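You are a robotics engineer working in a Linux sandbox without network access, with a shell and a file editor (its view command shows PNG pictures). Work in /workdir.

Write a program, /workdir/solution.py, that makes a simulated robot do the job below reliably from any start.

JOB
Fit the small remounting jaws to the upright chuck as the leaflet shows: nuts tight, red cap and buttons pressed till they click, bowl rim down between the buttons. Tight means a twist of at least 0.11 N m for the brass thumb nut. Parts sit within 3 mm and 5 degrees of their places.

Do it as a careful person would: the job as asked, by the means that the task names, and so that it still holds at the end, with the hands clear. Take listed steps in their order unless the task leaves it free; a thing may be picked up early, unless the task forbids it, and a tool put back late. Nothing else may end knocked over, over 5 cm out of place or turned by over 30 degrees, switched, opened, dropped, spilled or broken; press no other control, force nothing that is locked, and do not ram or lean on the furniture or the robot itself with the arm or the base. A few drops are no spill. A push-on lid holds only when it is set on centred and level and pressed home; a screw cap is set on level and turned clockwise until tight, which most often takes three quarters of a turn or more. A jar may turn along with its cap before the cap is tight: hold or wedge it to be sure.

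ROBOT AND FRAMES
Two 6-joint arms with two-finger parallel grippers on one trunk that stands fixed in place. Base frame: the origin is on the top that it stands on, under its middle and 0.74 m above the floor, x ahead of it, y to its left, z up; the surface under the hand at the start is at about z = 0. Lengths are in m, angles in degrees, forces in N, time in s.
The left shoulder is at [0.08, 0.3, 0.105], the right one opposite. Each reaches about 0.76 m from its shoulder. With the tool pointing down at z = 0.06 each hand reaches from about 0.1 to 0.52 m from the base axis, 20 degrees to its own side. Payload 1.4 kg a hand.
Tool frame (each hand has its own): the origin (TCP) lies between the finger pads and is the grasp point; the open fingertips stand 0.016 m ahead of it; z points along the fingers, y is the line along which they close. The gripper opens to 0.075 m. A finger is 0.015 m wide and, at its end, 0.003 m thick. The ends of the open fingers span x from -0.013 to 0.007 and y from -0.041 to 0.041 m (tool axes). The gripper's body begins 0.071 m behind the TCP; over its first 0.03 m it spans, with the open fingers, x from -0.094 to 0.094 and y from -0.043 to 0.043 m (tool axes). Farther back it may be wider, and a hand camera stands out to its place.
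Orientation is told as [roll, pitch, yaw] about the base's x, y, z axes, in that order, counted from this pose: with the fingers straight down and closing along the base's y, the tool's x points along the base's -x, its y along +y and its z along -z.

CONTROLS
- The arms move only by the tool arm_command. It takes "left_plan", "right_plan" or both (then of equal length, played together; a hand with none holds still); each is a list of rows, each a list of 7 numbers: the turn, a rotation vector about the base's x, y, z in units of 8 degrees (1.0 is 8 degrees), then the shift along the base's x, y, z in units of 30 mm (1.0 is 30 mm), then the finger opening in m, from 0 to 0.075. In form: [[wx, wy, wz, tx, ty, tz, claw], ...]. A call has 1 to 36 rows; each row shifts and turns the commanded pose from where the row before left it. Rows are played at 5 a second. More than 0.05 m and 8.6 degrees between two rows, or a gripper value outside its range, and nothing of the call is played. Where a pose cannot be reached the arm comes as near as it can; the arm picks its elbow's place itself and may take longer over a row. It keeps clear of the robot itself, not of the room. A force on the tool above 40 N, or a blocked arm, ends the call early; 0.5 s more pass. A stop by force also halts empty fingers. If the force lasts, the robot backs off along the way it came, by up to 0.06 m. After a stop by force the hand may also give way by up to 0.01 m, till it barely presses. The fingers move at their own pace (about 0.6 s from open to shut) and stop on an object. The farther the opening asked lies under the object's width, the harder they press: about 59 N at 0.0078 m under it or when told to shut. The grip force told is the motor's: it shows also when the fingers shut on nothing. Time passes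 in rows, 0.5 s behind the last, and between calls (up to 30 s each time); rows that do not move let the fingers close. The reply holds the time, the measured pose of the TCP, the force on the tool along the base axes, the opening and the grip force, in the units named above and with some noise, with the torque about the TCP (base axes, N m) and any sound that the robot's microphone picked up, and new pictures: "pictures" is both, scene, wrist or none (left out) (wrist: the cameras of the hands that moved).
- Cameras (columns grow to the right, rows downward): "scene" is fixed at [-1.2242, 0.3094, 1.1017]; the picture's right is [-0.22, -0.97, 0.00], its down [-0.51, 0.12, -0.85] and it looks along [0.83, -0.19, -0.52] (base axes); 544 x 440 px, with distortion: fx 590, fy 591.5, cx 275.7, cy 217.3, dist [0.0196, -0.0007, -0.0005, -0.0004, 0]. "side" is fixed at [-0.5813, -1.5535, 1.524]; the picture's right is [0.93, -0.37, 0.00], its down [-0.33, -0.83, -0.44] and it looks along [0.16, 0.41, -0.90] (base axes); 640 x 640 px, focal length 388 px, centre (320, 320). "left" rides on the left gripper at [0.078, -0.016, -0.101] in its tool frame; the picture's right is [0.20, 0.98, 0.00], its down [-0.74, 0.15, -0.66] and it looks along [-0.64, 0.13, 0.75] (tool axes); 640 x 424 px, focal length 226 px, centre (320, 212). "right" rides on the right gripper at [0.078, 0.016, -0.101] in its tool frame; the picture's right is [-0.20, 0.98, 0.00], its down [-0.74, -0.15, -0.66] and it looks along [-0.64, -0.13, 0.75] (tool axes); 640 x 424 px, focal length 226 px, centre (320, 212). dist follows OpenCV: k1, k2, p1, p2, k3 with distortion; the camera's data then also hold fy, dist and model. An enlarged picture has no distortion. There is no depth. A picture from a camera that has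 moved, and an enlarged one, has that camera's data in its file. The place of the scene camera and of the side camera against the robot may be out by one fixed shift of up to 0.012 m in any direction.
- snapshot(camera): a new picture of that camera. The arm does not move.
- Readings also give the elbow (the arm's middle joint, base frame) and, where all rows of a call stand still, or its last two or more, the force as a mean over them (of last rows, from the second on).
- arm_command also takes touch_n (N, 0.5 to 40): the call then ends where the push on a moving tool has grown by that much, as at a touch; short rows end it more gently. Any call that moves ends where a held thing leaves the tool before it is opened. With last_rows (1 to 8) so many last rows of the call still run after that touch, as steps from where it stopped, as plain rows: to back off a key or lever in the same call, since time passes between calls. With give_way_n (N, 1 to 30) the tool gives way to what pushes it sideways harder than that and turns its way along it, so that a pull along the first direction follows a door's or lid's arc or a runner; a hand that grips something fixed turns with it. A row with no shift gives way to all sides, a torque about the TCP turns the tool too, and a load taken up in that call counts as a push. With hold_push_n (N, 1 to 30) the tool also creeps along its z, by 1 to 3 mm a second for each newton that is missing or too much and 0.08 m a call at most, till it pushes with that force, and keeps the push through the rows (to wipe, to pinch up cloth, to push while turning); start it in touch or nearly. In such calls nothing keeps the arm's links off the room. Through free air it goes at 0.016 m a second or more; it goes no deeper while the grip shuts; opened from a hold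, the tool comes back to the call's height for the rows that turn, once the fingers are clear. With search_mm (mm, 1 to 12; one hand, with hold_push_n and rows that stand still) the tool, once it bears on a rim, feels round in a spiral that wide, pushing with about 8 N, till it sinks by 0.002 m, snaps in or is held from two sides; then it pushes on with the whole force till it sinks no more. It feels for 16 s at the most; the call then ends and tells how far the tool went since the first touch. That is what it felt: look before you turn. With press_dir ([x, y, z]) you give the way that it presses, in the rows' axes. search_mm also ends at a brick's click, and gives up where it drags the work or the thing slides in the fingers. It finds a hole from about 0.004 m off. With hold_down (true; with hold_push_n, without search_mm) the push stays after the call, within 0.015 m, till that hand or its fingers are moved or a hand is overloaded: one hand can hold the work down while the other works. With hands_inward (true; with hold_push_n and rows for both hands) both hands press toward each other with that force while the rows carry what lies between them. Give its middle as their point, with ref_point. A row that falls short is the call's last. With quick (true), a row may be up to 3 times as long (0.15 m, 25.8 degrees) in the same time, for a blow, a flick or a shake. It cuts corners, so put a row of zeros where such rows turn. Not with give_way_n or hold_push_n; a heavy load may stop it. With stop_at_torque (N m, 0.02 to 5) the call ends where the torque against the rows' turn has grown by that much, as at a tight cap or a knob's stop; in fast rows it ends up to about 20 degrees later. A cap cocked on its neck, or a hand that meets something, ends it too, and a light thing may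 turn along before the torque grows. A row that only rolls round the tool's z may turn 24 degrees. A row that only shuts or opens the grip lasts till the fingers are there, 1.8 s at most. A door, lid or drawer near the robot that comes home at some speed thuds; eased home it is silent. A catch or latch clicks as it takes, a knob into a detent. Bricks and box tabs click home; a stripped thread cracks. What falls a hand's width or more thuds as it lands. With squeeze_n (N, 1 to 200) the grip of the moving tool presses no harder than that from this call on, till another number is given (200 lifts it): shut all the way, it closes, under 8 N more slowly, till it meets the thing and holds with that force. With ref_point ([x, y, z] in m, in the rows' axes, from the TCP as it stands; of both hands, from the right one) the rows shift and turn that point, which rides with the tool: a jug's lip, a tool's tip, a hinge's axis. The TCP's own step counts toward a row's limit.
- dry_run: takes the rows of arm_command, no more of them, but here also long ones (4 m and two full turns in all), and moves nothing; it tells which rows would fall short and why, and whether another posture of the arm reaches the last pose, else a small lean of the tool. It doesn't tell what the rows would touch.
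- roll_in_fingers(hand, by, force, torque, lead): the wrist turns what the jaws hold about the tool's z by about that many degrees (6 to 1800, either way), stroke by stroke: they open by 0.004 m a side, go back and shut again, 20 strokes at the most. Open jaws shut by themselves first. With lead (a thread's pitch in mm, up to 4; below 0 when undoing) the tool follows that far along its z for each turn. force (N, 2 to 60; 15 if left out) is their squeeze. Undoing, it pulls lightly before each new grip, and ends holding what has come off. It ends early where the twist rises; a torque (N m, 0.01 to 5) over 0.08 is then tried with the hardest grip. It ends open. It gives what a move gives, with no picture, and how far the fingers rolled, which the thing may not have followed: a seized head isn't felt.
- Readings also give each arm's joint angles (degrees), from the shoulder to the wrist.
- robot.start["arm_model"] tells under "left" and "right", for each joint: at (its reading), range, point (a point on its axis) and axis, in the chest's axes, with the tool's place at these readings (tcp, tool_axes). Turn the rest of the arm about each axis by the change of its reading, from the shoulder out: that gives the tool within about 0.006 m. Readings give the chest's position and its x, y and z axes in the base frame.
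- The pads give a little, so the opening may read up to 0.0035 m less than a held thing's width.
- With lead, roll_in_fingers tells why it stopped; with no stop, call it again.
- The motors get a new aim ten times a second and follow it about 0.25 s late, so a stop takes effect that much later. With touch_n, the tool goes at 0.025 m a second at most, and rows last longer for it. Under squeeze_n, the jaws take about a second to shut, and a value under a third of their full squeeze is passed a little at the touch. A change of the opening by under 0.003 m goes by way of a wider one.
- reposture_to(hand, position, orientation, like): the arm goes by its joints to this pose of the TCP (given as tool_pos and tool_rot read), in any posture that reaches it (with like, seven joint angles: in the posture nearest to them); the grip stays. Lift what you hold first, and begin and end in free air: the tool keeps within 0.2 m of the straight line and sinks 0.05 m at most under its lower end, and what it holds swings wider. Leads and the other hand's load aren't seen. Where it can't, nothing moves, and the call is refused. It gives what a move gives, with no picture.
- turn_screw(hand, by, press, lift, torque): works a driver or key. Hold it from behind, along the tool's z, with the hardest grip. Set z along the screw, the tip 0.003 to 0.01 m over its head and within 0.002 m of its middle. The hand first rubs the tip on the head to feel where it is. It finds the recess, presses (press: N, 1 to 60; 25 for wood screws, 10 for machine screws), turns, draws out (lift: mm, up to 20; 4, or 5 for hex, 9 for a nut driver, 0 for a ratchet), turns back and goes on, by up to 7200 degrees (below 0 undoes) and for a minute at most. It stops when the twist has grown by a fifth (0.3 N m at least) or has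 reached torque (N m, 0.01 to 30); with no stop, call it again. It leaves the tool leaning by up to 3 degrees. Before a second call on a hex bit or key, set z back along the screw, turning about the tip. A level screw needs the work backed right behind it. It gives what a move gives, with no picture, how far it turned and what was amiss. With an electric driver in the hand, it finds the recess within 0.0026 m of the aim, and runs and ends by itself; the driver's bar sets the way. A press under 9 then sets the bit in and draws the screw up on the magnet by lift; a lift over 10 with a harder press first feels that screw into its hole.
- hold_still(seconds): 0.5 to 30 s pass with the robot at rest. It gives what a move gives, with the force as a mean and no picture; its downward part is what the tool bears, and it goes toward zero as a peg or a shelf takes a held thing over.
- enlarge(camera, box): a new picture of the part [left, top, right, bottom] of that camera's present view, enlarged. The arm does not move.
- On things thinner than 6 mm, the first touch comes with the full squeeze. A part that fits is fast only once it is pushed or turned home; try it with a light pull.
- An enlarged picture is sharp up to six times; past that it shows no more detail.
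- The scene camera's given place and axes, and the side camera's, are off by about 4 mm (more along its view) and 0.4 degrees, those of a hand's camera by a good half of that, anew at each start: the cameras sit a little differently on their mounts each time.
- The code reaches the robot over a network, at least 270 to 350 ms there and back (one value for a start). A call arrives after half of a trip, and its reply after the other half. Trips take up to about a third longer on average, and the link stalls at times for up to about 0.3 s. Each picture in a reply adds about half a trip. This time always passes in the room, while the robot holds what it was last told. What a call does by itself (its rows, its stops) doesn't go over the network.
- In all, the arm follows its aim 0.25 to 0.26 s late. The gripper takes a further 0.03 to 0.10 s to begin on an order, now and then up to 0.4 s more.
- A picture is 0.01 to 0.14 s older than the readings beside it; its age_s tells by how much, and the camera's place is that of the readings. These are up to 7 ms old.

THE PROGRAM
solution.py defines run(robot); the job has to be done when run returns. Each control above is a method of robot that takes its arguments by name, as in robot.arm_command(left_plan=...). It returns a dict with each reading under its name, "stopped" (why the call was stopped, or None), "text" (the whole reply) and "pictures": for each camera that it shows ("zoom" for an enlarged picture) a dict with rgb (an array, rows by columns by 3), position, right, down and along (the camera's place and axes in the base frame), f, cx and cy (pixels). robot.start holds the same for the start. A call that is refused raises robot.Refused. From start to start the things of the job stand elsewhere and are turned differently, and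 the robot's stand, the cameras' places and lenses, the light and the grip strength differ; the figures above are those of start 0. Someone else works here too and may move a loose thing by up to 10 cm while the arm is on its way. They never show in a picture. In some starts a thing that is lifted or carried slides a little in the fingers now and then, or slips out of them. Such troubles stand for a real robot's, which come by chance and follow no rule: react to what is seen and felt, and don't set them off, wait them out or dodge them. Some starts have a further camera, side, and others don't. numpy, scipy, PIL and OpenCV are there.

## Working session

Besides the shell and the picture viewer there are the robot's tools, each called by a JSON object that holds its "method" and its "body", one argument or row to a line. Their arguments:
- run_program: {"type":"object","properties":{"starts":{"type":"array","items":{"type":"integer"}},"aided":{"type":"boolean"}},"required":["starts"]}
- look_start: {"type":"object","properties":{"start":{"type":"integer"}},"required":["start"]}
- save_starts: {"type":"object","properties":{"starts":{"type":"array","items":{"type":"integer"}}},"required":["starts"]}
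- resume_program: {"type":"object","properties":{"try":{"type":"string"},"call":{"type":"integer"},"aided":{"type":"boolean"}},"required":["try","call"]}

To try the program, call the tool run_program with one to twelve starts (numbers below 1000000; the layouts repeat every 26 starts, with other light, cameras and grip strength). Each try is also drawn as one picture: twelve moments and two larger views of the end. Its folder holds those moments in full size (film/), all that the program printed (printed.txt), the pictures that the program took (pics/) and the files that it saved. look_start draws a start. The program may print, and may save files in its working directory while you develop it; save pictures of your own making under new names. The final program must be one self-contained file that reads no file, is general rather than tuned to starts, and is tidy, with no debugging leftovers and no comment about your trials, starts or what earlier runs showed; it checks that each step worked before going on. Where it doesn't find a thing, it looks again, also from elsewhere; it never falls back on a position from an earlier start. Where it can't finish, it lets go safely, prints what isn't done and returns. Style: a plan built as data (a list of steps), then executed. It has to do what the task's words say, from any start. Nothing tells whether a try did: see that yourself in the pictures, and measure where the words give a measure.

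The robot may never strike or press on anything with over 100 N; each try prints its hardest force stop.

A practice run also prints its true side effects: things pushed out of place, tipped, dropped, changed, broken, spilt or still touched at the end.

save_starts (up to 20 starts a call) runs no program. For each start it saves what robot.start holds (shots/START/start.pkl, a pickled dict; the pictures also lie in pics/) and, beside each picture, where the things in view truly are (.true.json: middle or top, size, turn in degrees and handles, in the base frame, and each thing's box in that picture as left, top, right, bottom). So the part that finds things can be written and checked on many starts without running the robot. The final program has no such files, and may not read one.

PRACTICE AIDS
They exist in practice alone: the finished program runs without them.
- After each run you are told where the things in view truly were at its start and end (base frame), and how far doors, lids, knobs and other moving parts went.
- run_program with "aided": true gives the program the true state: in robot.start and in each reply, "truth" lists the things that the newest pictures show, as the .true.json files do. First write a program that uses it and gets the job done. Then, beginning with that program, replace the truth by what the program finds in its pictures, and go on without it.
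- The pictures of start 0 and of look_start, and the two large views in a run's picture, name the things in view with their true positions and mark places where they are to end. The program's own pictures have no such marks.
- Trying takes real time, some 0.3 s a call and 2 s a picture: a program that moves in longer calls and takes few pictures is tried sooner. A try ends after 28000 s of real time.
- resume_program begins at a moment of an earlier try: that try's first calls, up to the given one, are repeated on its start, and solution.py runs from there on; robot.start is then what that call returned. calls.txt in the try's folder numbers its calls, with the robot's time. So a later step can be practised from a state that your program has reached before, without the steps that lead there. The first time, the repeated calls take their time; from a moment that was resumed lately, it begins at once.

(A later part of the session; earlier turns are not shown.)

```bash
cd /workdir && grep -n "cap\|board" runs/023_start4/log.txt | cut -c1-170 | head -24; ls runs/023_start4 | head -20; echo; sed -n '/TIGHTEN/,$p' runs/023_start6/log.txt | grep -v "hold True\|look . chuck True\|look . bowl\|look . quarter\|measure quarter" | cut -c1-190 | head -90
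```

```text
10:  24.4 #6   found board [229.  87.   9.] q0.98 n120 [ -0.04   0.49  -2.94   3.21 -10.68   2.75]
11:  24.4 #6   found cap [196.   9.  23.] q0.63 n39 [ 0.01 -0.01 -0.04 -0.69  0.14  0.  ]
21:  30.2 #7   look l board True q0.97 n124 [-0.29  0.09 -0.03 -0.84 -1.91  1.59]
31:  54.2 #12 STEP cap
32:  54.2 #12 PICK right cap [197.   9.  23.] tilt 5 q [ 68.  21.   9. -31.  -3.  -6.] real 41
33:  61.7 #15   look r board False q0.29 n29 [ 0.58  0.18 -1.72  1.92 15.26  3.13]
34:  61.7 #15   look r cap False q0.11 n8 [  0.1    0.02   0.96 -14.57   7.4    0.61]
37:  61.7 #15 TROUBLE a cap is not where it was
57: 144.3 #31 TROUBLE a cap is nowhere to be seen
77: 220.6 #46 TROUBLE a cap is nowhere to be seen
97: 297.2 #61 TROUBLE a cap is nowhere to be seen
117: 373.1 #76 TROUBLE a cap is nowhere to be seen
137: 449.2 #91 TROUBLE a cap is nowhere to be seen
157: 526.1 #106 TROUBLE a cap is nowhere to be seen
177: 602.4 #121 TROUBLE a cap is nowhere to be seen
212:<run_path>.Trouble: a cap is nowhere to be seen
calls.txt
film
film.png
log.txt
m0015_pickfail.jpg
pick0015.pkl
pics
printed.txt
solution.py
step_cap_12.pkl

 179.3 #95 TIGHTEN right 232.5 tilt 5
 195.4 #101   follow 10 1 off [ 0.4   0.08 -1.85  2.58] M -0.01 op 0.0207
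 204.9 #105   follow 10 1 off [ 0.61 -0.74  1.72 -3.  ] M 0.04 op 0.0211
 214.4 #109   follow 10 1 off [ 0.37 -0.62  2.33 -3.23] M 0.04 op 0.0207
 223.7 #113   follow 10 1 off [ 0.57 -0.44  1.41 -4.35] M 0.01 op 0.021
 233.3 #117   follow 10 1 off [ 0.77 -0.47 -0.98 -4.1 ] M 0.03 op 0.0205
 240.0 #120    << ['stopped in row 2 (right hand): the held thing left the tool; the commanded pose is now the measured one']
 240.0 #120 TROUBLE the right hand stopped: stopped in row 2 (right hand): the held thing left the tool; the commanded pose is now the measured one
 241.2 #121 STEP button
 241.2 #121 PICK right button [217. 150.  21.] tilt 12 q [ 72.  44. -29. -31.   1.   1.] real 173
 248.5 #124   look r board True q0.97 n119 [ 0.09  0.08  0.34 -1.49  1.13  0.2 ]
 248.5 #124   look r button True q1.00 n44 [-0.   -0.02  0.   -0.4   0.13 -0.01]
 252.4 #127   look r board True q0.97 n115 [ 0.1   0.08  0.24 -0.53  0.3   0.34]
 252.4 #127   look r button False q1.00 n18 [-0.01  0.   -0.    0.48  0.15  0.11]
 252.4 #127   look r board True q0.97 n115 [ 0.01  0.03  0.02  0.02 -0.    0.03]
 252.4 #127 TROUBLE a button is not where it was
 257.9 #129   look r board True q0.91 n96 [ 0.11  0.23  0.32  1.4  -0.49  0.5 ]
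 257.9 #129   found button [218. 149.  21.] q1.00 n44 [ 0.02 -0.02 -0.    1.27  2.2  -0.18]
 257.9 #129 PICK right button [251. 124.  21.] tilt 20 q [ 67.  32.  -8. -47.  -1.  -9.] real 184
 263.7 #132   look r board True q0.95 n121 [-0.07 -0.02  0.13 -0.48 -0.18 -0.44]
 263.7 #132   look r button True q1.00 n44 [-0.06 -0.04 -0.02  1.18 -0.28  0.23]
 267.5 #135   look r board True q0.94 n99 [ 0.03 -0.04  0.58 -0.43  0.09  0.1 ]
 267.5 #135   look r button True q1.00 n21 [-0.01 -0.02  0.    0.69  0.06  0.1 ]
 269.8 #136   held [ 0.25  0.2  -0.32 -0.02 -0.3   0.87] op 0.0161
 269.8 #136 PUT right [426. -27.  83.]
 275.9 #139   aim tip [ 3.27 -1.82 24.72] lean 4.7
 277.9 #141   aim tip [ 2.29 -2.21 14.33] lean 3.9
 279.8 #143   aim tip [-1.68  0.43 13.78] lean 4.9
 281.7 #145   aim tip [ 0.4   0.36 13.96] lean 4.3
 285.8 #147   press 3 F [1.61, 0.75, 6.04] off [-3.13  0.43 -1.77 -0.3   7.07]
 287.3 #148   press 8 F [0.71, 0.3, 8.31] off [-3.33  0.05 -2.04 -0.42  5.57]
 289.0 #149   press 13 F [0.18, -0.26, 12.4] off [-3.56  0.11 -2.68 -0.51  3.91]
 290.9 #150   press 19 F [-0.22, -0.23, 16.68] off [-3.85  0.1  -3.31 -1.04  2.06]
 292.7 #151   press 26 F [0.58, 0.15, 23.55] off [-4.52  0.29 -4.67 -2.37 -1.2 ]
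 296.4 #153    << ['heard: thud']
 298.1 #154   put -> False
 298.1 #155   measure button False q0.05 n2 [ 0.12 -0.03  0.01 -0.01 -0.06 -0.  ]
 298.1 #155 PICK right button [277. 157.  21.] tilt 12 q [ 65.  55. -48. -21.  -3. -23.] real 216
 305.3 #158   look r board True q0.94 n77 [0.22 0.01 0.21 1.3  2.71 1.61]
 305.3 #158   look r button True q1.00 n44 [-0.02 -0.02  0.01  0.59  1.11  0.03]
 312.0 #162 TROUBLE the fingers missed a button
 313.7 #163 PICK right button [277. 157.  21.] tilt 12 q [ 66.  54. -48. -21.   6.  21.] real 228
 320.5 #166   look r board True q0.97 n94 [0.51 0.07 0.45 1.97 2.38 2.5 ]
 320.5 #166   look r button True q0.98 n43 [-0.08 -0.07  0.01  1.39  1.41  0.27]
 325.3 #169    << ['stops so far: 1, the hardest at 40 N', 'stopped in row 3 (right hand): the force on the tool passed its limit at 40 N (the readings are from after the stop); the commande
 325.3 #169 TROUBLE the right hand stopped: stopped in row 3 (right hand): the force on the tool passed its limit at 40 N (the readings are from after the stop); the commanded pose is now th
 325.3 #169 PICK right button [218. 149.  21.] tilt 12 q [ 72.  45. -31. -27.  -7. -43.] real 234
 332.5 #171    << ['stops so far: 1, the hardest at 40 N']
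 332.5 #172   look r board True q0.96 n115 [-0.06 -0.02  0.08  0.43 -2.57 -1.31]
 332.5 #172   look r button True q0.89 n39 [ 0.01 -0.02  0.    0.73 -1.67 -0.05]
 334.9 #173    << ['stops so far: 1, the hardest at 40 N']
 336.3 #174    << ['stops so far: 1, the hardest at 40 N']
 336.3 #175   look r board True q0.97 n107 [-0.03 -0.03 -0.23  1.95 -0.73  0.06]
 336.3 #175   look r button False q1.00 n17 [ 0.    0.03 -0.    0.46 -0.01  0.13]
 336.3 #175   look r board True q0.97 n107 [-0.04 -0.   -0.02  0.02 -0.02  0.03]
 336.3 #175 TROUBLE a button is not where it was
 338.6 #176    << ['stops so far: 1, the hardest at 40 N']
 342.8 #177    << ['stops so far: 1, the hardest at 40 N']
 342.8 #177   look r board True q0.91 n89 [ 0.02  0.25  0.1   2.29 -1.09  0.14]
 342.8 #177   found button [219. 148.  22.] q1.00 n44 [ 0.02 -0.01 -0.01  2.29  4.02 -0.16]
 342.8 #177 PICK right button [219. 148.  22.] tilt 12 q [ 72.  44. -30. -26.  10.  45.] real 248
 349.2 #179    << ['stops so far: 1, the hardest at 40 N']
 349.2 #180   look r board True q0.94 n105 [ 0.02 -0.1   0.09 -1.3  -0.83 -0.37]
 349.2 #180   look r button True q1.00 n44 [ 0.07 -0.01 -0.   -0.32 -0.14 -0.23]
 351.6 #181    << ['stops so far: 1, the hardest at 40 N']
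 352.7 #182    << ['stops so far: 1, the hardest at 40 N']
 354.0 #183    << ['stops so far: 1, the hardest at 40 N']
 355.4 #184    << ['stops so far: 1, the hardest at 40 N']
 355.4 #185   look r board True q0.95 n109 [-0.11  0.05  0.16 -1.21  0.   -0.63]
 355.4 #185   look r button False q1.00 n17 [-0.03  0.    0.   -0.21  0.65  0.22]
 355.4 #185   look r board True q0.95 n109 [-0.01 -0.    0.01 -0.01  0.   -0.03]
 355.4 #185 TROUBLE a button is not where it was
 357.8 #186    << ['stops so far: 1, the hardest at 40 N']
 362.0 #187    << ['stops so far: 1, the hardest at 40 N']
 362.0 #187   look r board True q0.91 n96 [ 0.01  0.16 -0.05  1.86 -0.79  0.13]
 362.0 #187   found button [219. 148.  22.] q1.00 n44 [ 0.02 -0.02 -0.01  1.92  4.07 -0.17]
 362.0 #187 PICK right button [278. 157.  21.] tilt 12 q [ 65.  55. -50. -17.  -8. -52.] real 261
 369.1 #189    << ['stops so far: 1, the hardest at 40 N']
 369.1 #190   look r board True q0.91 n72 [-0.03  0.11  0.24 -1.15  0.12 -0.76]
 369.1 #190   look r button True q0.95 n42 [ 0.01  0.   -0.01  0.75 -1.04  0.01]
 371.6 #191    << ['stops so far: 1, the hardest at 40 N']
 372.8 #192    << ['stops so far: 1, the hardest at 40 N']
 374.0 #193    << ['stops so far: 1, the hardest at 40 N']
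 375.4 #194    << ['stops so far: 1, the hardest at 40 N']
 375.4 #195   look r board True q0.93 n69 [-0.03  0.06 -0.22  1.07 -0.84 -0.42]
 375.4 #195   look r button False q1.00 n18 [-0.01 -0.02 -0.01  0.07 -0.33  0.07]
 375.4 #195   look r chuck False q0.32 n101 [-0.11 -0.33  0.02 -0.61  0.69  0.47]
 375.4 #195   look r board True q0.92 n71 [ 0.    0.01 -0.01  0.   -0.01 -0.02]
 375.4 #195 TROUBLE a button is not where it was
 377.8 #196    << ['stops so far: 1, the hardest at 40 N']
```

```bash
cd /workdir; ls; wc -l src/*.py x/*.py; cat build.sh; cat ed.py
```

```text
__pycache__
build.sh
devv.py
ed.py
lay.py
mont.py
old
pics
runs
sheet.py
shots
solution.py
src
src_old_013
start0
t1.py
t2.py
t3.py
t4.py
t5.py
t6.py
t7.py
v
x
  178 src/a_core.py
  241 src/b_shapes.py
  248 src/c_vision.py
  242 src/d_hand.py
  183 src/e_world.py
  170 src/f_routes.py
  292 src/g_skills.py
   37 src/h_plan.py
  134 x/dev.py
   12 x/e1.py
    6 x/e2.py
   19 x/e3.py
   41 x/e4.py
   14 x/survey.py
 1817 total
#!/bin/bash
# usage: build.sh extra files...
cd /workdir; cat src/[a-h]_*.py "$@" > solution.py; python3 -m py_compile solution.py
def sub(fn,a,b):
    fn=fn if '/' in fn else __import__('glob').glob('/workdir/src/%s_*.py'%fn)[0]
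    s=open(fn).read();assert s.count(a)==1,(fn,a,s.count(a));open(fn,'w').write(s.replace(a,b))
def between(fn,a,b,new):
    fn=fn if '/' in fn else __import__('glob').glob('/workdir/src/%s_*.py'%fn)[0]
    s=open(fn).read();assert s.count(a)==1,(fn,a,s.count(a));i=s.index(a);j=s.index(b,i) if b else len(s);open(fn,'w').write(s[:i]+new+s[j:])
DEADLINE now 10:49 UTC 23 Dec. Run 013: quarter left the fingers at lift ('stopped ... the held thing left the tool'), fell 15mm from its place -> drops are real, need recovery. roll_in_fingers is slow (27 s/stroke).
Chuck typ. (0.35,-0.15) or (0.35,-0.05). tints vs table green (logR/G, logB/G, logG): quarter(.33,-.03,.4) board(.48,-.22,-.1) bowl(.52,-.37,.08) plate(.03,.33,-.5) dark(.21,.19,-.85) cap(1.3,.05,-.7) nut(.47,-.84,.15)
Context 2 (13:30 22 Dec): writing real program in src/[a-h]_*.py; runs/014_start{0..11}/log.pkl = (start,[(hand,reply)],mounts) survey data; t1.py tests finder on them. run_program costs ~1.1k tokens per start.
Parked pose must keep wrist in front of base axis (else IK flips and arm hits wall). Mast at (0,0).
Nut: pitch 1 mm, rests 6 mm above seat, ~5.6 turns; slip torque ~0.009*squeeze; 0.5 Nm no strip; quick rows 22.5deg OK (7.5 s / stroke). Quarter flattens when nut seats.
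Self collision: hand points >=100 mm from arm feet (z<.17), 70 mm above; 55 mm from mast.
```

```bash
cd /workdir; cat src/a_core.py src/b_shapes.py
```

```text
"""Fit the small remounting jaws to the upright chuck, as the leaflet shows.

Everything is found with the two wrist cameras: the known shapes of the parts are
fitted to the edges in the pictures. The same fits tell where the hand truly is,
which the soft arms' own readings do not.
"""
import itertools
from collections import namedtuple

import cv2
import numpy as np
from scipy import ndimage
from scipy.linalg import block_diag
from scipy.optimize import linear_sum_assignment
from scipy.spatial import ConvexHull
from scipy.spatial.transform import Rotation

MM = 1e-3
DEG = np.pi / 180
HANDS = ("left", "right")


# ---------------------------------------------------------------- poses

def shift(x=0.0, y=0.0, z=0.0):
    T = np.eye(4)
    T[:3, 3] = x, y, z
    return T


def turn(axis, angle):
    c, s = np.cos(angle), np.sin(angle)
    j, k = (axis + 1) % 3, (axis + 2) % 3
    T = np.eye(4)
    T[j, j] = T[k, k] = c
    T[k, j], T[j, k] = s, -s
    return T


def level(x, y, z, yaw=0.0):
    return shift(x, y, z) @ turn(2, yaw)


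def twist(v):
    """The pose made of a rotation vector v[:3] and a shift v[3:]."""
    T = shift(*v[3:])
    T[:3, :3] = cv2.Rodrigues(np.array(v[:3], float))[0]
    return T


def inv(T):
    U = np.eye(4)
    U[:3, :3] = T[:3, :3].T
    U[:3, 3] = -T[:3, :3].T @ T[:3, 3]
    return U


def carry(T, points):
    """The points as moved by one pose, or by each of many."""
    points = np.asarray(points)
    return points @ np.swapaxes(T[..., :3, :3], -1, -2) + (T[..., None, :3, 3] if T.ndim > 2 else T[:3, 3])


def gap(A, B):
    """The turn and the shift, in base axes, that take pose A to pose B."""
    spin = Rotation.from_matrix(B[:3, :3] @ A[:3, :3].T).as_rotvec()
    return np.r_[spin, B[:3, 3] - A[:3, 3]]


def moved(T, v):
    """Pose T turned by v[:3] about its own origin and shifted by v[3:], in base axes."""
    U = T.copy()
    U[:3, :3] = twist(v)[:3, :3] @ T[:3, :3]
    U[:3, 3] += v[3:]
    return U


def raised(T, height):
    return shift(z=height) @ T


def heading(T):
    return np.arctan2(T[1, 0], T[0, 0])


def lean(T):
    return np.arccos(np.clip(T[2, 2], -1, 1))


def apart(a, b):
    return np.linalg.norm((a - b)[..., :2], axis=-1)


def sizes(turns, shifts):
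    """Three turns in degrees and three shifts in mm as one vector."""
    return np.r_[np.ones(3) * turns * DEG, np.ones(3) * shifts * MM]


def lever(arm):
    """Maps a turn and a shift at one point to those at the point that lies this far from it."""
    M = np.eye(6)
    M[3:, :3] = np.cross(np.eye(3), arm).T
    return M


def unit(v):
    v = np.asarray(v, float)
    return v / np.maximum(np.linalg.norm(v, axis=-1, keepdims=True), 1e-12)


norm = np.linalg.norm
DOWN = np.diag([-1.0, 1.0, -1.0, 1.0])


# ---------------------------------------------------------------- the arm's links

SHOULDER_OUT, UPPER_ARM, FOREARM, WRIST_DROP = 0.02, 0.264, (0.245, 0.06), 0.074
WRIST_TO_TOOL = shift(-0.044, 0, -0.1663) @ DOWN
JOINT_AXES = (2, 1, 1, 1, 0, 2)
LINKS = (np.eye(4), shift(SHOULDER_OUT), shift(z=UPPER_ARM), shift(FOREARM[0], 0, FOREARM[1]),
         shift(z=-WRIST_DROP), np.eye(4))
JOINT_LOW = np.array([-140, -80, -70, -170, -80, -114]) * DEG
JOINT_HIGH = np.array([140, 110, 78, -5, 80, 114]) * DEG


def joint_frames(foot, q):
    T, frames = shift(*foot), []
    for link, axis, angle in zip(LINKS, JOINT_AXES, q):
        T = T @ link @ turn(axis, angle)
        frames.append(T)
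    return frames


def tool_pose(foot, q):
    return joint_frames(foot, q)[-1] @ WRIST_TO_TOOL


def jacobian(foot, q):
    """Turn and shift of the tool (base axes) for each joint's turn."""
    frames = joint_frames(foot, q)
    tcp = (frames[-1] @ WRIST_TO_TOOL)[:3, 3]
    axes = np.array([T[:3, axis] for T, axis in zip(frames, JOINT_AXES)])
    return np.c_[axes, np.cross(axes, tcp - np.array([T[:3, 3] for T in frames]))].T


def joint_angles(foot, T):
    """The elbow-up joint angles for one tool pose or many. Too far a pose gives a straight elbow."""
    W = T @ inv(WRIST_TO_TOOL)
    x, y, z = np.moveaxis(W[..., :3, 3] - foot, -1, 0)
    swing = np.arctan2(y, x)
    c, s = np.cos(swing)[..., None], np.sin(swing)[..., None]
    ahead, aside = c * W[..., 0, :3] + s * W[..., 1, :3], c * W[..., 1, :3] - s * W[..., 0, :3]
    pitch = np.arctan2(ahead[..., 2], W[..., 2, 2])
    r = np.hypot(x, y) - SHOULDER_OUT + WRIST_DROP * np.sin(pitch)
    z = z + WRIST_DROP * np.cos(pitch)
    a, b = UPPER_ARM, np.hypot(*FOREARM)
    bend = np.arccos(np.clip((r * r + z * z - a * a - b * b) / (2 * a * b), -1, 1))
    shoulder = np.arctan2(r, z) - np.arctan2(b * np.sin(bend), a + b * np.cos(bend))
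    elbow = bend - np.arctan2(*FOREARM)
    return np.stack([swing, shoulder, elbow, pitch - shoulder - elbow, -np.arcsin(np.clip(aside[..., 2], -1, 1)),
                     np.arctan2(aside[..., 0], aside[..., 1])], axis=-1)


def joint_room(q):
    """How far the joint that is nearest to its end still is from it."""
    return np.minimum(q - JOINT_LOW, JOINT_HIGH - q).min(-1)


def nominal_camera(hand):
    side = 1 if hand == "right" else -1
    along = unit([-0.6433, -0.1327 * side, 0.754])
    right = np.array([-0.202 * side, 0.9794, 0])
    right = unit(right - along * (right @ along))
    T = shift(0.0786, 0.016 * side, -0.1)
    T[:3, :3] = np.c_[right, np.cross(along, right), along]
    return T


# ---------------------------------------------------------------- shapes

# How the colour changes across an edge, going toward its inner side.
ANY = np.zeros(3)
LIGHT = unit([1.0, 0.5, 0.0])
DARK = -LIGHT
WARM = unit([1.0, -1.0, 0.0])
YELLOW = unit([1.0, 1.0, -1.2])

Edges = namedtuple("Edges", "points tangents inward colours")


def join(edges):
    return Edges(*(np.vstack(part) for part in zip(*edges)))


def ring(radius, z, angles, centre=(0, 0)):
    return np.c_[centre[0] + radius * np.cos(angles), centre[1] + radius * np.sin(angles), z + 0 * angles]


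def arc_edge(radius, z, colour, count, centre=(0, 0), middle=0.0, span=np.pi):
    angles = middle + span * ((np.arange(count) + 0.5) * 2 / count - 1)
    out = ring(1, 0, angles)
    return Edges(ring(radius, z, angles, centre), np.cross([0, 0, 1], out), -out, np.tile(colour, (count, 1)))


def line_edge(a, b, inward, colour, count):
    a, b = np.asarray(a, float), np.asarray(b, float)
    points = a + (b - a) * ((np.arange(count) + 0.5) / count)[:, None]
    return Edges(points, *(np.tile(v, (count, 1)) for v in (unit(b - a), unit(inward), colour)))


def lathe(profile, centre=(0, 0), sides=48):
    """Points on a turned body with this profile of (radius, height) in mm."""
    angles = np.arange(sides) * 2 * np.pi / sides
    return np.vstack([ring(r * MM, z * MM, angles, centre) for r, z in profile])


def box(x, y, z):
    return np.array(list(itertools.product(x, y, z))) * MM


class Solid:
    """A convex piece. With a colour, its outline is used for fitting."""

    def __init__(self, points, colour=None, count=40, coarse=None):
        self.points, self.colour, self.count = points, colour, count
        self.centre = (points.min(0) + points.max(0)) / 2
        self.radius = norm(points - self.centre, axis=1).max()
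        hull = ConvexHull(points if coarse is None else points[::coarse])
        self.planes = np.unique(hull.equations.round(6), axis=0)

    def outline(self, eye):
        """The edge that the piece shows against what lies behind it."""
        ahead = unit(self.centre - eye)
        across = unit(np.cross(ahead, np.eye(3)[np.argmin(abs(ahead))]))
        rays = self.points - eye
        flat = rays @ np.c_[across, np.cross(ahead, across)] / (rays @ ahead)[:, None]
        order = cv2.convexHull(flat.astype(np.float32), returnPoints=False).ravel()
        order = np.r_[order, order[0]]
        run = np.r_[0, np.cumsum(norm(np.diff(flat[order], axis=0), axis=1))]
        at = (np.arange(self.count) + 0.5) * run[-1] / self.count
        i = np.searchsorted(run, at) - 1
        a, b = self.points[order[i]], self.points[order[i + 1]]
        points = a + (b - a) * ((at - run[i]) / (run[i + 1] - run[i]))[:, None]
        return Edges(points, unit(b - a), unit(self.centre - points), np.tile(self.colour, (self.count, 1)))

    def hides(self, eye, points, margin):
        """Which points lie behind the piece, grown by the margin."""
        rays = points - eye
        length = norm(rays, axis=1)
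        miss = norm(np.cross(rays, self.centre - eye), axis=1) / length
        near = np.flatnonzero(miss < self.radius + abs(margin))
        hidden = np.zeros(len(points), bool)
        if len(near):
            outside = self.planes[:, :3] @ eye + self.planes[:, 3] - margin
            slope = rays[near] @ self.planes[:, :3].T
            cut = -outside / np.where(abs(slope) < 1e-12, 1e-12, slope)
            enter = np.where(slope < 0, cut, 0).max(1)
            leave = np.where(slope >= 0, cut, 1).min(1)
            hidden[near] = (enter < leave) & ((1 - enter) * length[near] > 3 * max(margin, 0))
        return hidden


class Shape:
    """Solids, further edges on them (marks), and a tint: the logs of R/G, B/G and G, less the table's."""

    def __init__(self, name, solids, marks=(), tint=(0, 0, 0)):
        self.name, self.solids, self.tint = name, solids, np.array(tint)
        self.marks = [join(marks)] if marks else []
        self.points = np.vstack([s.points for s in solids])
        self.middle = (self.points.min(0) + self.points.max(0)) / 2

    def edges(self, eye):
        edges = join(self.marks + [s.outline(eye) for s in self.solids if s.colour is not None])
        shown = ~self.hides(eye, edges.points, -0.4 * MM)
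        return Edges(*(a[shown] for a in edges))

    def hides(self, eye, points, margin):
        return np.any([s.hides(eye, points, margin) for s in self.solids], axis=0)


class Thing:
    def __init__(self, shape, pose):
        self.shape, self.pose = shape, pose

    def within(self, frame):
        return Thing(self.shape, frame @ self.pose)

    @property
    def centre(self):
        return carry(self.pose, self.shape.middle)

    def edges(self, eye):
        e, R = self.shape.edges(carry(inv(self.pose), eye)), self.pose[:3, :3]
        return Edges(carry(self.pose, e.points), e.tangents @ R.T, e.inward @ R.T, e.colours)

    def hides(self, eye, points, margin):
        back = inv(self.pose)
        return self.shape.hides(carry(back, eye), carry(back, points), margin)

    def pieces(self):
        return [carry(self.pose, s.points) for s in self.shape.solids]


# A part's origin is on its axis, in the face that it sits on. A quarter's is on the
# chuck's axis, with x along its middle line. The chuck's is in the top of its jaws.
CHUCK_TOP, BORE_DEPTH, STUD_HEIGHT = 72.5 * MM, 8 * MM, 19.2 * MM
STUD_RADIUS, PIN_RADIUS, PIN_ANGLE = 46 * MM, 43.5 * MM, 27 * DEG
INNER, OUTER, PLY = 34 * MM, 92 * MM, 12 * MM
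BUTTON_RADIUS, BUTTON_ANGLE = 80 * MM, 22.5 * DEG
BOARD_TOP = 18 * MM
BLACK_TINT = (0.21, 0.19, -0.85)


def polar(radius, angle):
    return radius * np.cos(angle), radius * np.sin(angle)


def wedge(radii, heights, middle, span):
    return np.vstack([ring(r, z, middle + np.linspace(-span, span, 4)) for r in radii for z in heights])


def quarter_shape():
    holes = [(polar(STUD_RADIUS, 0), 3.2 * MM)]
    for side in (1, -1):
        holes.append((polar(PIN_RADIUS, side * PIN_ANGLE), 2.67 * MM))
        holes += [(polar(r * MM, side * BUTTON_ANGLE), 2.88 * MM) for r in (56, 68, 80)]
    marks = [arc_edge(r, PLY, DARK, 10, centre) for centre, r in holes]
    marks += [arc_edge(OUTER, PLY, LIGHT, 40, span=43 * DEG), arc_edge(INNER, PLY, DARK, 16, span=41 * DEG)]
    for side in (1, -1):
        along, inward = unit([1, side, 0]), unit([1, -side, 0])
        start = inward * 0.64 * MM + [0, 0, PLY]
        marks.append(line_edge(start + along * 36 * MM, start + along * 90 * MM, inward, LIGHT, 18))
    solids = [Solid(wedge((INNER, OUTER), (0, PLY), a * DEG, 15 * DEG)) for a in (-29.5, 0, 29.5)]
    return Shape("quarter", solids, marks, (0.31, -0.02, 0.4))


def chuck_shape():
    marks = [arc_edge(11.05 * MM, -BORE_DEPTH, ANY, 24)]
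    solids = [Solid(lathe([(52, -64), (52, -9)], sides=16))]
    for angle in np.arange(4) * 90 * DEG:
        marks += [arc_edge(52.5 * MM, 0, ANY, 22, middle=angle, span=42 * DEG),
                  arc_edge(18 * MM, 0, ANY, 8, middle=angle, span=36 * DEG)]
        along, across = ring(1, 0, np.array([45, 135]) * DEG + angle)
        for side in (1, -1):
            start = across * side * 1.5 * MM
            marks.append(line_edge(start + along * 21 * MM, start + along * 50 * MM, across, ANY, 7))
            solids += [Solid(wedge((19 * MM, 52 * MM), (-BORE_DEPTH, 0), angle + side * 22 * DEG, 22 * DEG)),
                       Solid(lathe([(2.5, 0), (2.5, 7), (1.5, 8)], polar(PIN_RADIUS, angle + side * PIN_ANGLE), 8))]
        stud = lathe([(2.9, 0.4), (2.9, 17.7), (1.9, STUD_HEIGHT / MM)], polar(STUD_RADIUS, angle), 16)
        solids.append(Solid(stud, LIGHT, 16))
    return Shape("chuck", solids, marks, BLACK_TINT)


def button_shape():
    head = [(9, 0), (9, 13.5), (8.67, 14.75), (7.75, 15.67), (6.5, 16)]
    return Shape("button", [Solid(lathe(head), DARK, 44, 4), Solid(lathe([(2.8, -10), (2.8, 0)], sides=16))],
                 tint=BLACK_TINT)


def nut_shape():
    return Shape("nut", [Solid(lathe([(10.8, 5), (10.8, 13), (10.3, 14)]), YELLOW, 44, 4),
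                         Solid(lathe([(6, 0), (6, 5)], sides=16))],
                 [arc_edge(3.3 * MM, 14 * MM, DARK, 20), arc_edge(10.3 * MM, 14 * MM, LIGHT, 30)], (0.47, -0.84, 0.15))


def cap_shape():
    return Shape("cap", [Solid(lathe([(14.9, 0), (14.9, 2.6)]), WARM, 48, 4),
                         Solid(lathe([(7, 3), (6.6, 16), (5.6, 17)]), ANY, 30, 4),
                         Solid(lathe([(10.5, -8), (10.5, 0)], sides=16))], tint=(1.3, 0.05, -0.7))


def bowl_shape():
    profile = [(70, 0), (70, 12), (69.1, 20), (66, 30), (59.7, 38), (52, 45), (43.4, 50), (32, 54)]
    return Shape("bowl", [Solid(lathe(profile), WARM, 110, 4), Solid(lathe([(22, 54), (22, 63)], sides=16))],
                 [arc_edge(22.1 * MM, 63 * MM, ANY, 50)], (0.52, -0.37, 0.08))


QUARTER, CHUCK, BUTTON = quarter_shape(), chuck_shape(), button_shape()
NUT, CAP, BOWL = nut_shape(), cap_shape(), bowl_shape()
BOARD = Shape("board", [Solid(box((-105, 105), (-63, 63), (0, BOARD_TOP / MM)), WARM, 150)], tint=(0.48, -0.22, -0.1))
CHUCK_BASE = Shape("base", [Solid(lathe([(82, 0), (82, 10)], sides=16))])

# One finger's corners in mm, in tool axes, with y counted from its pad.
FINGER = np.array([[8.08, -0.75, 13.26], [-6.45, -0.13, 15.23], [-39.03, 1.36, -22.45],
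                   [6.31, 3.69, 11.55], [6.26, 7.53, -10.46], [7.03, 17.98, -37.45]])
FINGER_TIP = [[7.5, -0.5, 14], [-7.2, -0.5, 15.4], [6, 3.6, 14], [-7.2, 3, 15.4]]
FINGER_WAIST = [[7, 0, -10], [-29, 0, -10], [6, 7.5, -10], [-29, 5, -10]]
FINGER_ROOT = [[7, 1, -62], [-74, 1, -62], [7, 28, -62], [-74, 28, -62]]


def finger_shape(side):
    mirror = np.array([1, side, 1]) * MM
    corners = FINGER * mirror
    spans = ((0, 1, [0, 0, -1], 5), (1, 2, [1, 0, 0], 16), (3, 4, [0, -side, 0], 12), (4, 5, [0, -side, 0], 12))
    marks = [line_edge(0.85 * corners[a] + 0.15 * corners[b], 0.15 * corners[a] + 0.85 * corners[b], inward, DARK, n)
             for a, b, inward, n in spans]
    end = corners[0] + [0, side * 1.6 * MM, 0]
    marks.append(line_edge(end - [0, 0.4 * MM, 0], end + [0, 0.4 * MM, 0], [0, 0, -1], DARK, 3))
    solids = [Solid(np.array(part) * mirror) for part in (FINGER_TIP + FINGER_WAIST, FINGER_WAIST + FINGER_ROOT)]
    return Shape("finger", solids, marks)


FINGERS = {side: finger_shape(side) for side in (1, -1)}
PALM = Shape("palm", [Solid(box((-94, 7), (-48, 48), (-130, -60)))])


def gripper(opening):
    return [Thing(FINGERS[side], shift(y=side * opening / 2)) for side in (1, -1)] + [Thing(PALM, np.eye(4))]


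def hand_points(opening):
    """Points all over the fingers, the palm, the camera and the wrist, with some room round them."""
    finger = np.vstack([np.linspace(FINGER_TIP, FINGER_WAIST, 4).reshape(-1, 3),
                        np.linspace(FINGER_WAIST, FINGER_ROOT, 5).reshape(-1, 3)])
    finger = np.vstack([finger, (finger[::2] + finger[1::2]) / 2]) * MM + [0, opening / 2, 0]
    across = np.linspace(-42, 42, 7)
    return np.vstack([finger, finger * [1, -1, 1], box(np.linspace(-102, 18, 7), (-54, 0, 54), [-60]),
                      box([101], across, [-81]), box([117], across, [-102]),
                      box((-100, 12), (-50, 50), (-130, -240))])
```

```bash
cd /workdir; cat src/c_vision.py
```

```text
# ---------------------------------------------------------------- fitting shapes to pictures

class Picture:
    def __init__(self, data):
        self.rgb = cv2.GaussianBlur(np.asarray(data["rgb"], np.float32), (0, 0), 0.6)
        self.f = data["f"]
        self.centre = np.array([data["cx"], data["cy"]]) - 0.5
        self.size = np.array(self.rgb.shape[1::-1])

    def project(self, camera, points):
        local = (points - camera[:3, 3]) @ camera[:3, :3]
        return self.centre + self.f * local[..., :2] / np.maximum(local[..., 2:], 1e-3)

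    def inside(self, pixels, border=2):
        return np.all((pixels > border) & (pixels < self.size - 1 - border), axis=-1)

    def sample(self, pixels, image=None):
        pixels = np.clip(pixels, -1e4, 1e4).astype(np.float32)
        return cv2.remap(self.rgb if image is None else image, pixels[..., 0], pixels[..., 1],
                         cv2.INTER_LINEAR, borderMode=cv2.BORDER_REPLICATE)

    def tints(self):
        red, green, blue = np.moveaxis(np.log(self.rgb + 4), -1, 0)
        return np.dstack([red - green, blue - green, green])

    def cover(self, camera, things):
        """The pixels in which these things show."""
        mask = np.zeros(self.rgb.shape[:2], np.uint8)
        for points in (piece for thing in things for piece in thing.pieces()):
            if ((points - camera[:3, 3]) @ camera[:3, 2]).min() > 0.01:
                cv2.fillConvexPoly(mask, cv2.convexHull(self.project(camera, points).astype(np.int32)), 1)
        return cv2.dilate(mask, np.ones((7, 7), np.uint8)) > 0

    def normals(self, camera, edges):
        """Where the edge points show, and the direction across each toward its inner side."""
        pixels = self.project(camera, edges.points)
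        along = unit(self.project(camera, edges.points + 1e-4 * edges.tangents) - pixels)
        across = along[:, ::-1] * [1, -1]
        inner = self.project(camera, edges.points + 1e-4 * edges.inward) - pixels
        return pixels, across * np.where((inner * across).sum(1) < 0, -1, 1)[:, None]

    def find_edges(self, pixels, across, colours, reach):
        """For each point: how far across it the best edge lies, and that edge's contrast."""
        step = 0.5 if reach < 8 else 1.0
        offsets = np.arange(-np.ceil(reach / step) - 3, np.ceil(reach / step) + 4) * step
        line = pixels[:, None] + across[:, None] * offsets[:, None]
        aside = (across[:, ::-1] * [1, -1])[:, None]
        values = sum(self.sample(line + k * aside) for k in (-1, 0, 1)) / 3
        slope = ndimage.gaussian_filter1d(values, 0.7 / step, axis=1, order=1, mode="nearest") / step
        strength = contrast(slope, colours[:, None])
        peak = (strength[:, 1:-1] >= strength[:, :-2]) & (strength[:, 1:-1] > strength[:, 2:])
        nearness = np.exp(-0.7 * (offsets[1:-1] / reach) ** 2) * (abs(offsets[1:-1]) <= reach)
        merit = np.sqrt(np.maximum(strength[:, 1:-1], 0)) * peak * nearness
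        rows, best = np.arange(len(pixels)), merit.argmax(1) + 1
        before, top, after = (strength[rows, best + k] for k in (-1, 0, 1))
        fine = np.clip(0.5 * (before - after) / np.minimum(before - 2 * top + after, -1e-6), -1, 1)
        return offsets[best] + step * fine, top * (merit.max(1) > 0)


def contrast(slope, colours):
    signed = (slope * colours).sum(-1)
    return np.where(np.any(colours != 0, axis=-1), signed, norm(slope, axis=-1) * 0.7)


def visible_edges(camera, things, others, margin=1.0 * MM):
    """The things' edges that nothing hides, and the index of the thing that each belongs to."""
    eye, parts, owners = camera[:3, 3], [], []
    for index, thing in enumerate(things):
        edges = thing.edges(eye)
        parts.append(edges)
        owners.append(np.full(len(edges.points), index))
    edges, owners = join(parts), np.concatenate(owners)
    shown = (edges.points - eye) @ camera[:3, 2] > 0.02
    for index, thing in enumerate(things):
        if len(things) > 1:
            shown &= ~(thing.hides(eye, edges.points, 0.3 * MM) & (owners != index))
    for other in others:
        shown &= ~other.hides(eye, edges.points, margin)
    return Edges(*(a[shown] for a in edges)), owners[shown]


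Fit = namedtuple("Fit", "change quality count spread shares")
NO_FIT = Fit(np.zeros(6), 0.0, 0, np.eye(6), np.zeros(0))
FAINT = 1.6
FINE_REACHES = (3.5, 2.5, 1.5, 0.8, 0.6)


def fit(pictures, camera, things, others, pivot, doubt, reaches, start=None):
    """The rigid change that brings the things onto the edges in the pictures.

    doubt is the covariance of the change: turns about and shifts along the
    pivot's axes. reaches says how far the edges are sought in each round, in mm.
    """
    x = np.zeros(6) if start is None else np.array(start, float)
    prior = np.linalg.inv(doubt)

    def seen_from():
        return pivot @ inv(twist(x)) @ inv(pivot) @ camera

    for reach in reaches:
        view = seen_from()
        back = view @ inv(camera)
        hiding = [other.within(back) for other in others]
        edges, owners = visible_edges(view, things, hiding, max(1.0, reach / 2) * MM)
        rounds, free = [], np.ones(len(owners), bool)
        for picture in sorted(pictures, key=lambda p: -p.f):
            pixels, across = picture.normals(view, edges)
            scale = picture.f / np.maximum((edges.points - view[:3, 3]) @ view[:3, 2], 0.02)
            use = free & picture.inside(pixels, 4)
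            if use.sum() < 3:
                continue
            free &= ~use
            span = max(1.5, reach * MM * np.median(scale[use]))
            offset, strength = picture.find_edges(pixels[use], across[use], edges.colours[use], span)
            noise = np.hypot(0.25, max(0.1, reach / 6) * MM * scale[use])
            rounds.append((picture, carry(inv(pivot), edges.points[use]), pixels[use] + across[use] * offset[:, None],
                           across[use], np.clip(strength / FAINT - 1, 0, 3) / 3, noise, owners[use]))
        if not rounds:
            return NO_FIT
        for _ in range(5):
            information, pull, good = prior.copy(), -prior @ x, []
            for picture, points, found, across, trust, noise, _ in rounds:
                to_camera = inv(camera) @ pivot
                turned = points @ twist(x)[:3, :3].T
                local = carry(to_camera, turned + x[3:])
                error = ((picture.centre + picture.f * local[:, :2] / local[:, 2:] - found) * across).sum(1)
                push = np.c_[across, -(across * local[:, :2]).sum(1) / local[:, 2]] * picture.f / local[:, 2:]
                push = push @ to_camera[:3, :3]
                rows = np.c_[np.cross(turned, push), push]
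                weight = trust / (1 + (error / noise / 1.5) ** 2) ** 2 / noise ** 2 / 4
                information += (rows * weight[:, None]).T @ rows
                pull -= rows.T @ (weight * error)
                good.append((abs(error) < 2 * noise) & (trust > 0))
            x += np.linalg.solve(information, pull)
    good, owners = np.concatenate(good), np.concatenate([r[-1] for r in rounds])
    shares = np.bincount(owners, good, len(things)) / np.maximum(np.bincount(owners, None, len(things)), 8)
    return Fit(x, good.mean(), int(good.sum()), np.linalg.inv(information), shares)


def scan(picture, camera, things, others, pivot, extent, step, yaws=(0.0,)):
    """The shift in the pivot's plane and the turn about its z at which the things' edges match best."""
    distance = max(norm(pivot[:3, 3] - camera[:3, 3]), 0.05)
    blurred = cv2.GaussianBlur(picture.rgb, (0, 0), max(0.5, 0.4 * step * picture.f / distance))
    slopes = [cv2.Sobel(blurred, cv2.CV_32F, 1 - k, k) / 8 for k in (0, 1)]
    ticks = np.arange(-np.ceil(extent / step), np.ceil(extent / step) + 1) * step
    grid = np.array([(x, y, 0) for x in ticks for y in ticks if np.hypot(x, y) <= extent + step])
    best = (-1.0, np.zeros(6))
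    for yaw in yaws:
        change = pivot @ turn(2, yaw) @ inv(pivot)
        edges, _ = visible_edges(camera, [thing.within(change) for thing in things], others)
        if len(edges.points) < 8:
            continue
        edges = Edges(*(a[::len(a) // 250 + 1] for a in edges))
        _, across = picture.normals(camera, edges)
        pixels = picture.project(camera, edges.points + (grid @ pivot[:3, :3].T)[:, None])
        slope = sum(picture.sample(pixels, slopes[k]) * across[:, k, None] for k in (0, 1))
        strength = np.clip(contrast(slope, edges.colours), 0, None)
        inside = picture.inside(pixels)
        score = (inside * strength / (strength + 4)).sum(1) / np.maximum(inside.sum(1), 0.6 * inside.sum(1).max() + 1)
        i = score.argmax()
        if score[i] > best[0]:
            best = (score[i], np.r_[0, 0, yaw, grid[i]])
    return best[1]




# ---------------------------------------------------------------- finding things by their colour

class Grid:
    """A value for each cell of a level area."""

    def __init__(self, cell, low=(-0.2, -0.9), high=(0.9, 0.9)):
        self.cell, self.low = cell, np.array(low)
        self.values = np.zeros(np.ceil((np.array(high) - low) / cell).astype(int) + 1, np.float32)

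    def index(self, points):
        return np.round((points[..., :2] - self.low) / self.cell).astype(np.int32)

    def at(self, points):
        i = np.clip(self.index(points), 0, np.array(self.values.shape) - 1)
        return self.values[i[..., 0], i[..., 1]]

    def points(self):
        return np.dstack([np.moveaxis(np.indices(self.values.shape), 0, -1) * self.cell + self.low, 0 * self.values])

    def pile(self, things):
        """Sets each cell to the height of the things above it."""
        layers = []
        for points in (piece for thing in things for piece in thing.pieces()):
            heights = np.linspace(points[:, 2].min(), points[:, 2].max(), 5)
            layers += [(top, points[points[:, 2] >= bottom]) for bottom, top in zip(heights, heights[1:])]
        for top, points in sorted(layers, key=lambda layer: layer[0]):
            cv2.fillConvexPoly(self.values, cv2.convexHull(self.index(points)[:, ::-1].copy()), max(float(top), 0.0))
        return self


def table_tint(picture):
    """The tint of the green table top."""
    tints = picture.tints().reshape(-1, 3)[::5]
    green = tints[(tints[:, 0] < -0.12) & (tints[:, 1] < -0.08) & (tints[:, 2] > 3.6)]
    if len(green) < 1500:
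        return None
    return np.median(green[norm((green - np.median(green, axis=0))[:, :2], axis=1) < 0.08], axis=0)


def likeness(tints, tint):
    """How much each pixel looks like this tint, from 0 to 1."""
    spread = np.array([0.08 + 0.16 * abs(tint[0]), 0.1 + 0.2 * abs(tint[1]), 0.3 + 0.3 * abs(tint[2])])
    return (1 / (1 + (((tints - tint) / spread) ** 2).sum(-1) ** 2 / 9)).astype(np.float32)


def stencil(thing, count=48):
    """Points on top of the thing, and points just beside it, low and high."""
    size = np.ptp(carry(thing.pose, thing.shape.points), axis=0)[:2].max()
    grid = Grid(size / 40, (-0.8 * size,) * 2, (0.8 * size,) * 2).pile([thing])
    filled, points = grid.values > 0, grid.points()
    away = ndimage.distance_transform_edt(~filled)
    inside = (points + grid.values[..., None] * [0, 0, 1])[ndimage.binary_erosion(filled, iterations=2)]
    beside = points[(away > 1.5) & (away < 3)]
    inside, beside = (p[np.argsort(np.arctan2(p[:, 1], p[:, 0]))][np.linspace(0, len(p) - 1, count).astype(int)]
                      for p in (inside, beside))
    return np.array([inside, beside, beside + [0, 0, np.median(inside[:, 2])]])


def blots(picture, camera, alike, blind, thing, places, yaws):
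    """The places and turns at which the thing would explain the pixels of its colour, the best first."""
    points = stencil(thing)
    tops = places + [0, 0, np.median(points[0, :, 2])]
    pixels = picture.project(camera, tops)
    seen = picture.inside(pixels) & ((tops - camera[:3, 3]) @ camera[:3, 2] > 0.03)
    places, pixels = places[seen], pixels[seen].astype(int)
    places = places[cv2.blur(alike * ~blind, (11, 11))[pixels[:, 1], pixels[:, 0]] > 0.2][:30000]
    if not len(places):
        return
    image, scores = np.dstack([alike, ~blind]).astype(np.float32), []
    for yaw in yaws:
        pixels = picture.project(camera, places[:, None] + carry(turn(2, yaw), points.reshape(-1, 3)))
        values = picture.sample(pixels, image)
        known = (picture.inside(pixels) * values[..., 1]).reshape(len(places), 3, -1)
        like = values[..., 0].reshape(known.shape) * known + 0.3 * (1 - known)
        scores.append(like[:, 0].mean(1) - like[:, 1:].min(1).mean(1))
    scores = np.array(scores)
    while scores.max() > 0.25:
        i, j = np.unravel_index(scores.argmax(), scores.shape)
        yield level(*places[j], yaws[i])
        same = np.ix_(np.cos(yaws - yaws[i]) > 0.5, apart(places, places[j]) < 0.45 * np.ptp(points[0, :, 1]))
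        scores[same] = 0
```

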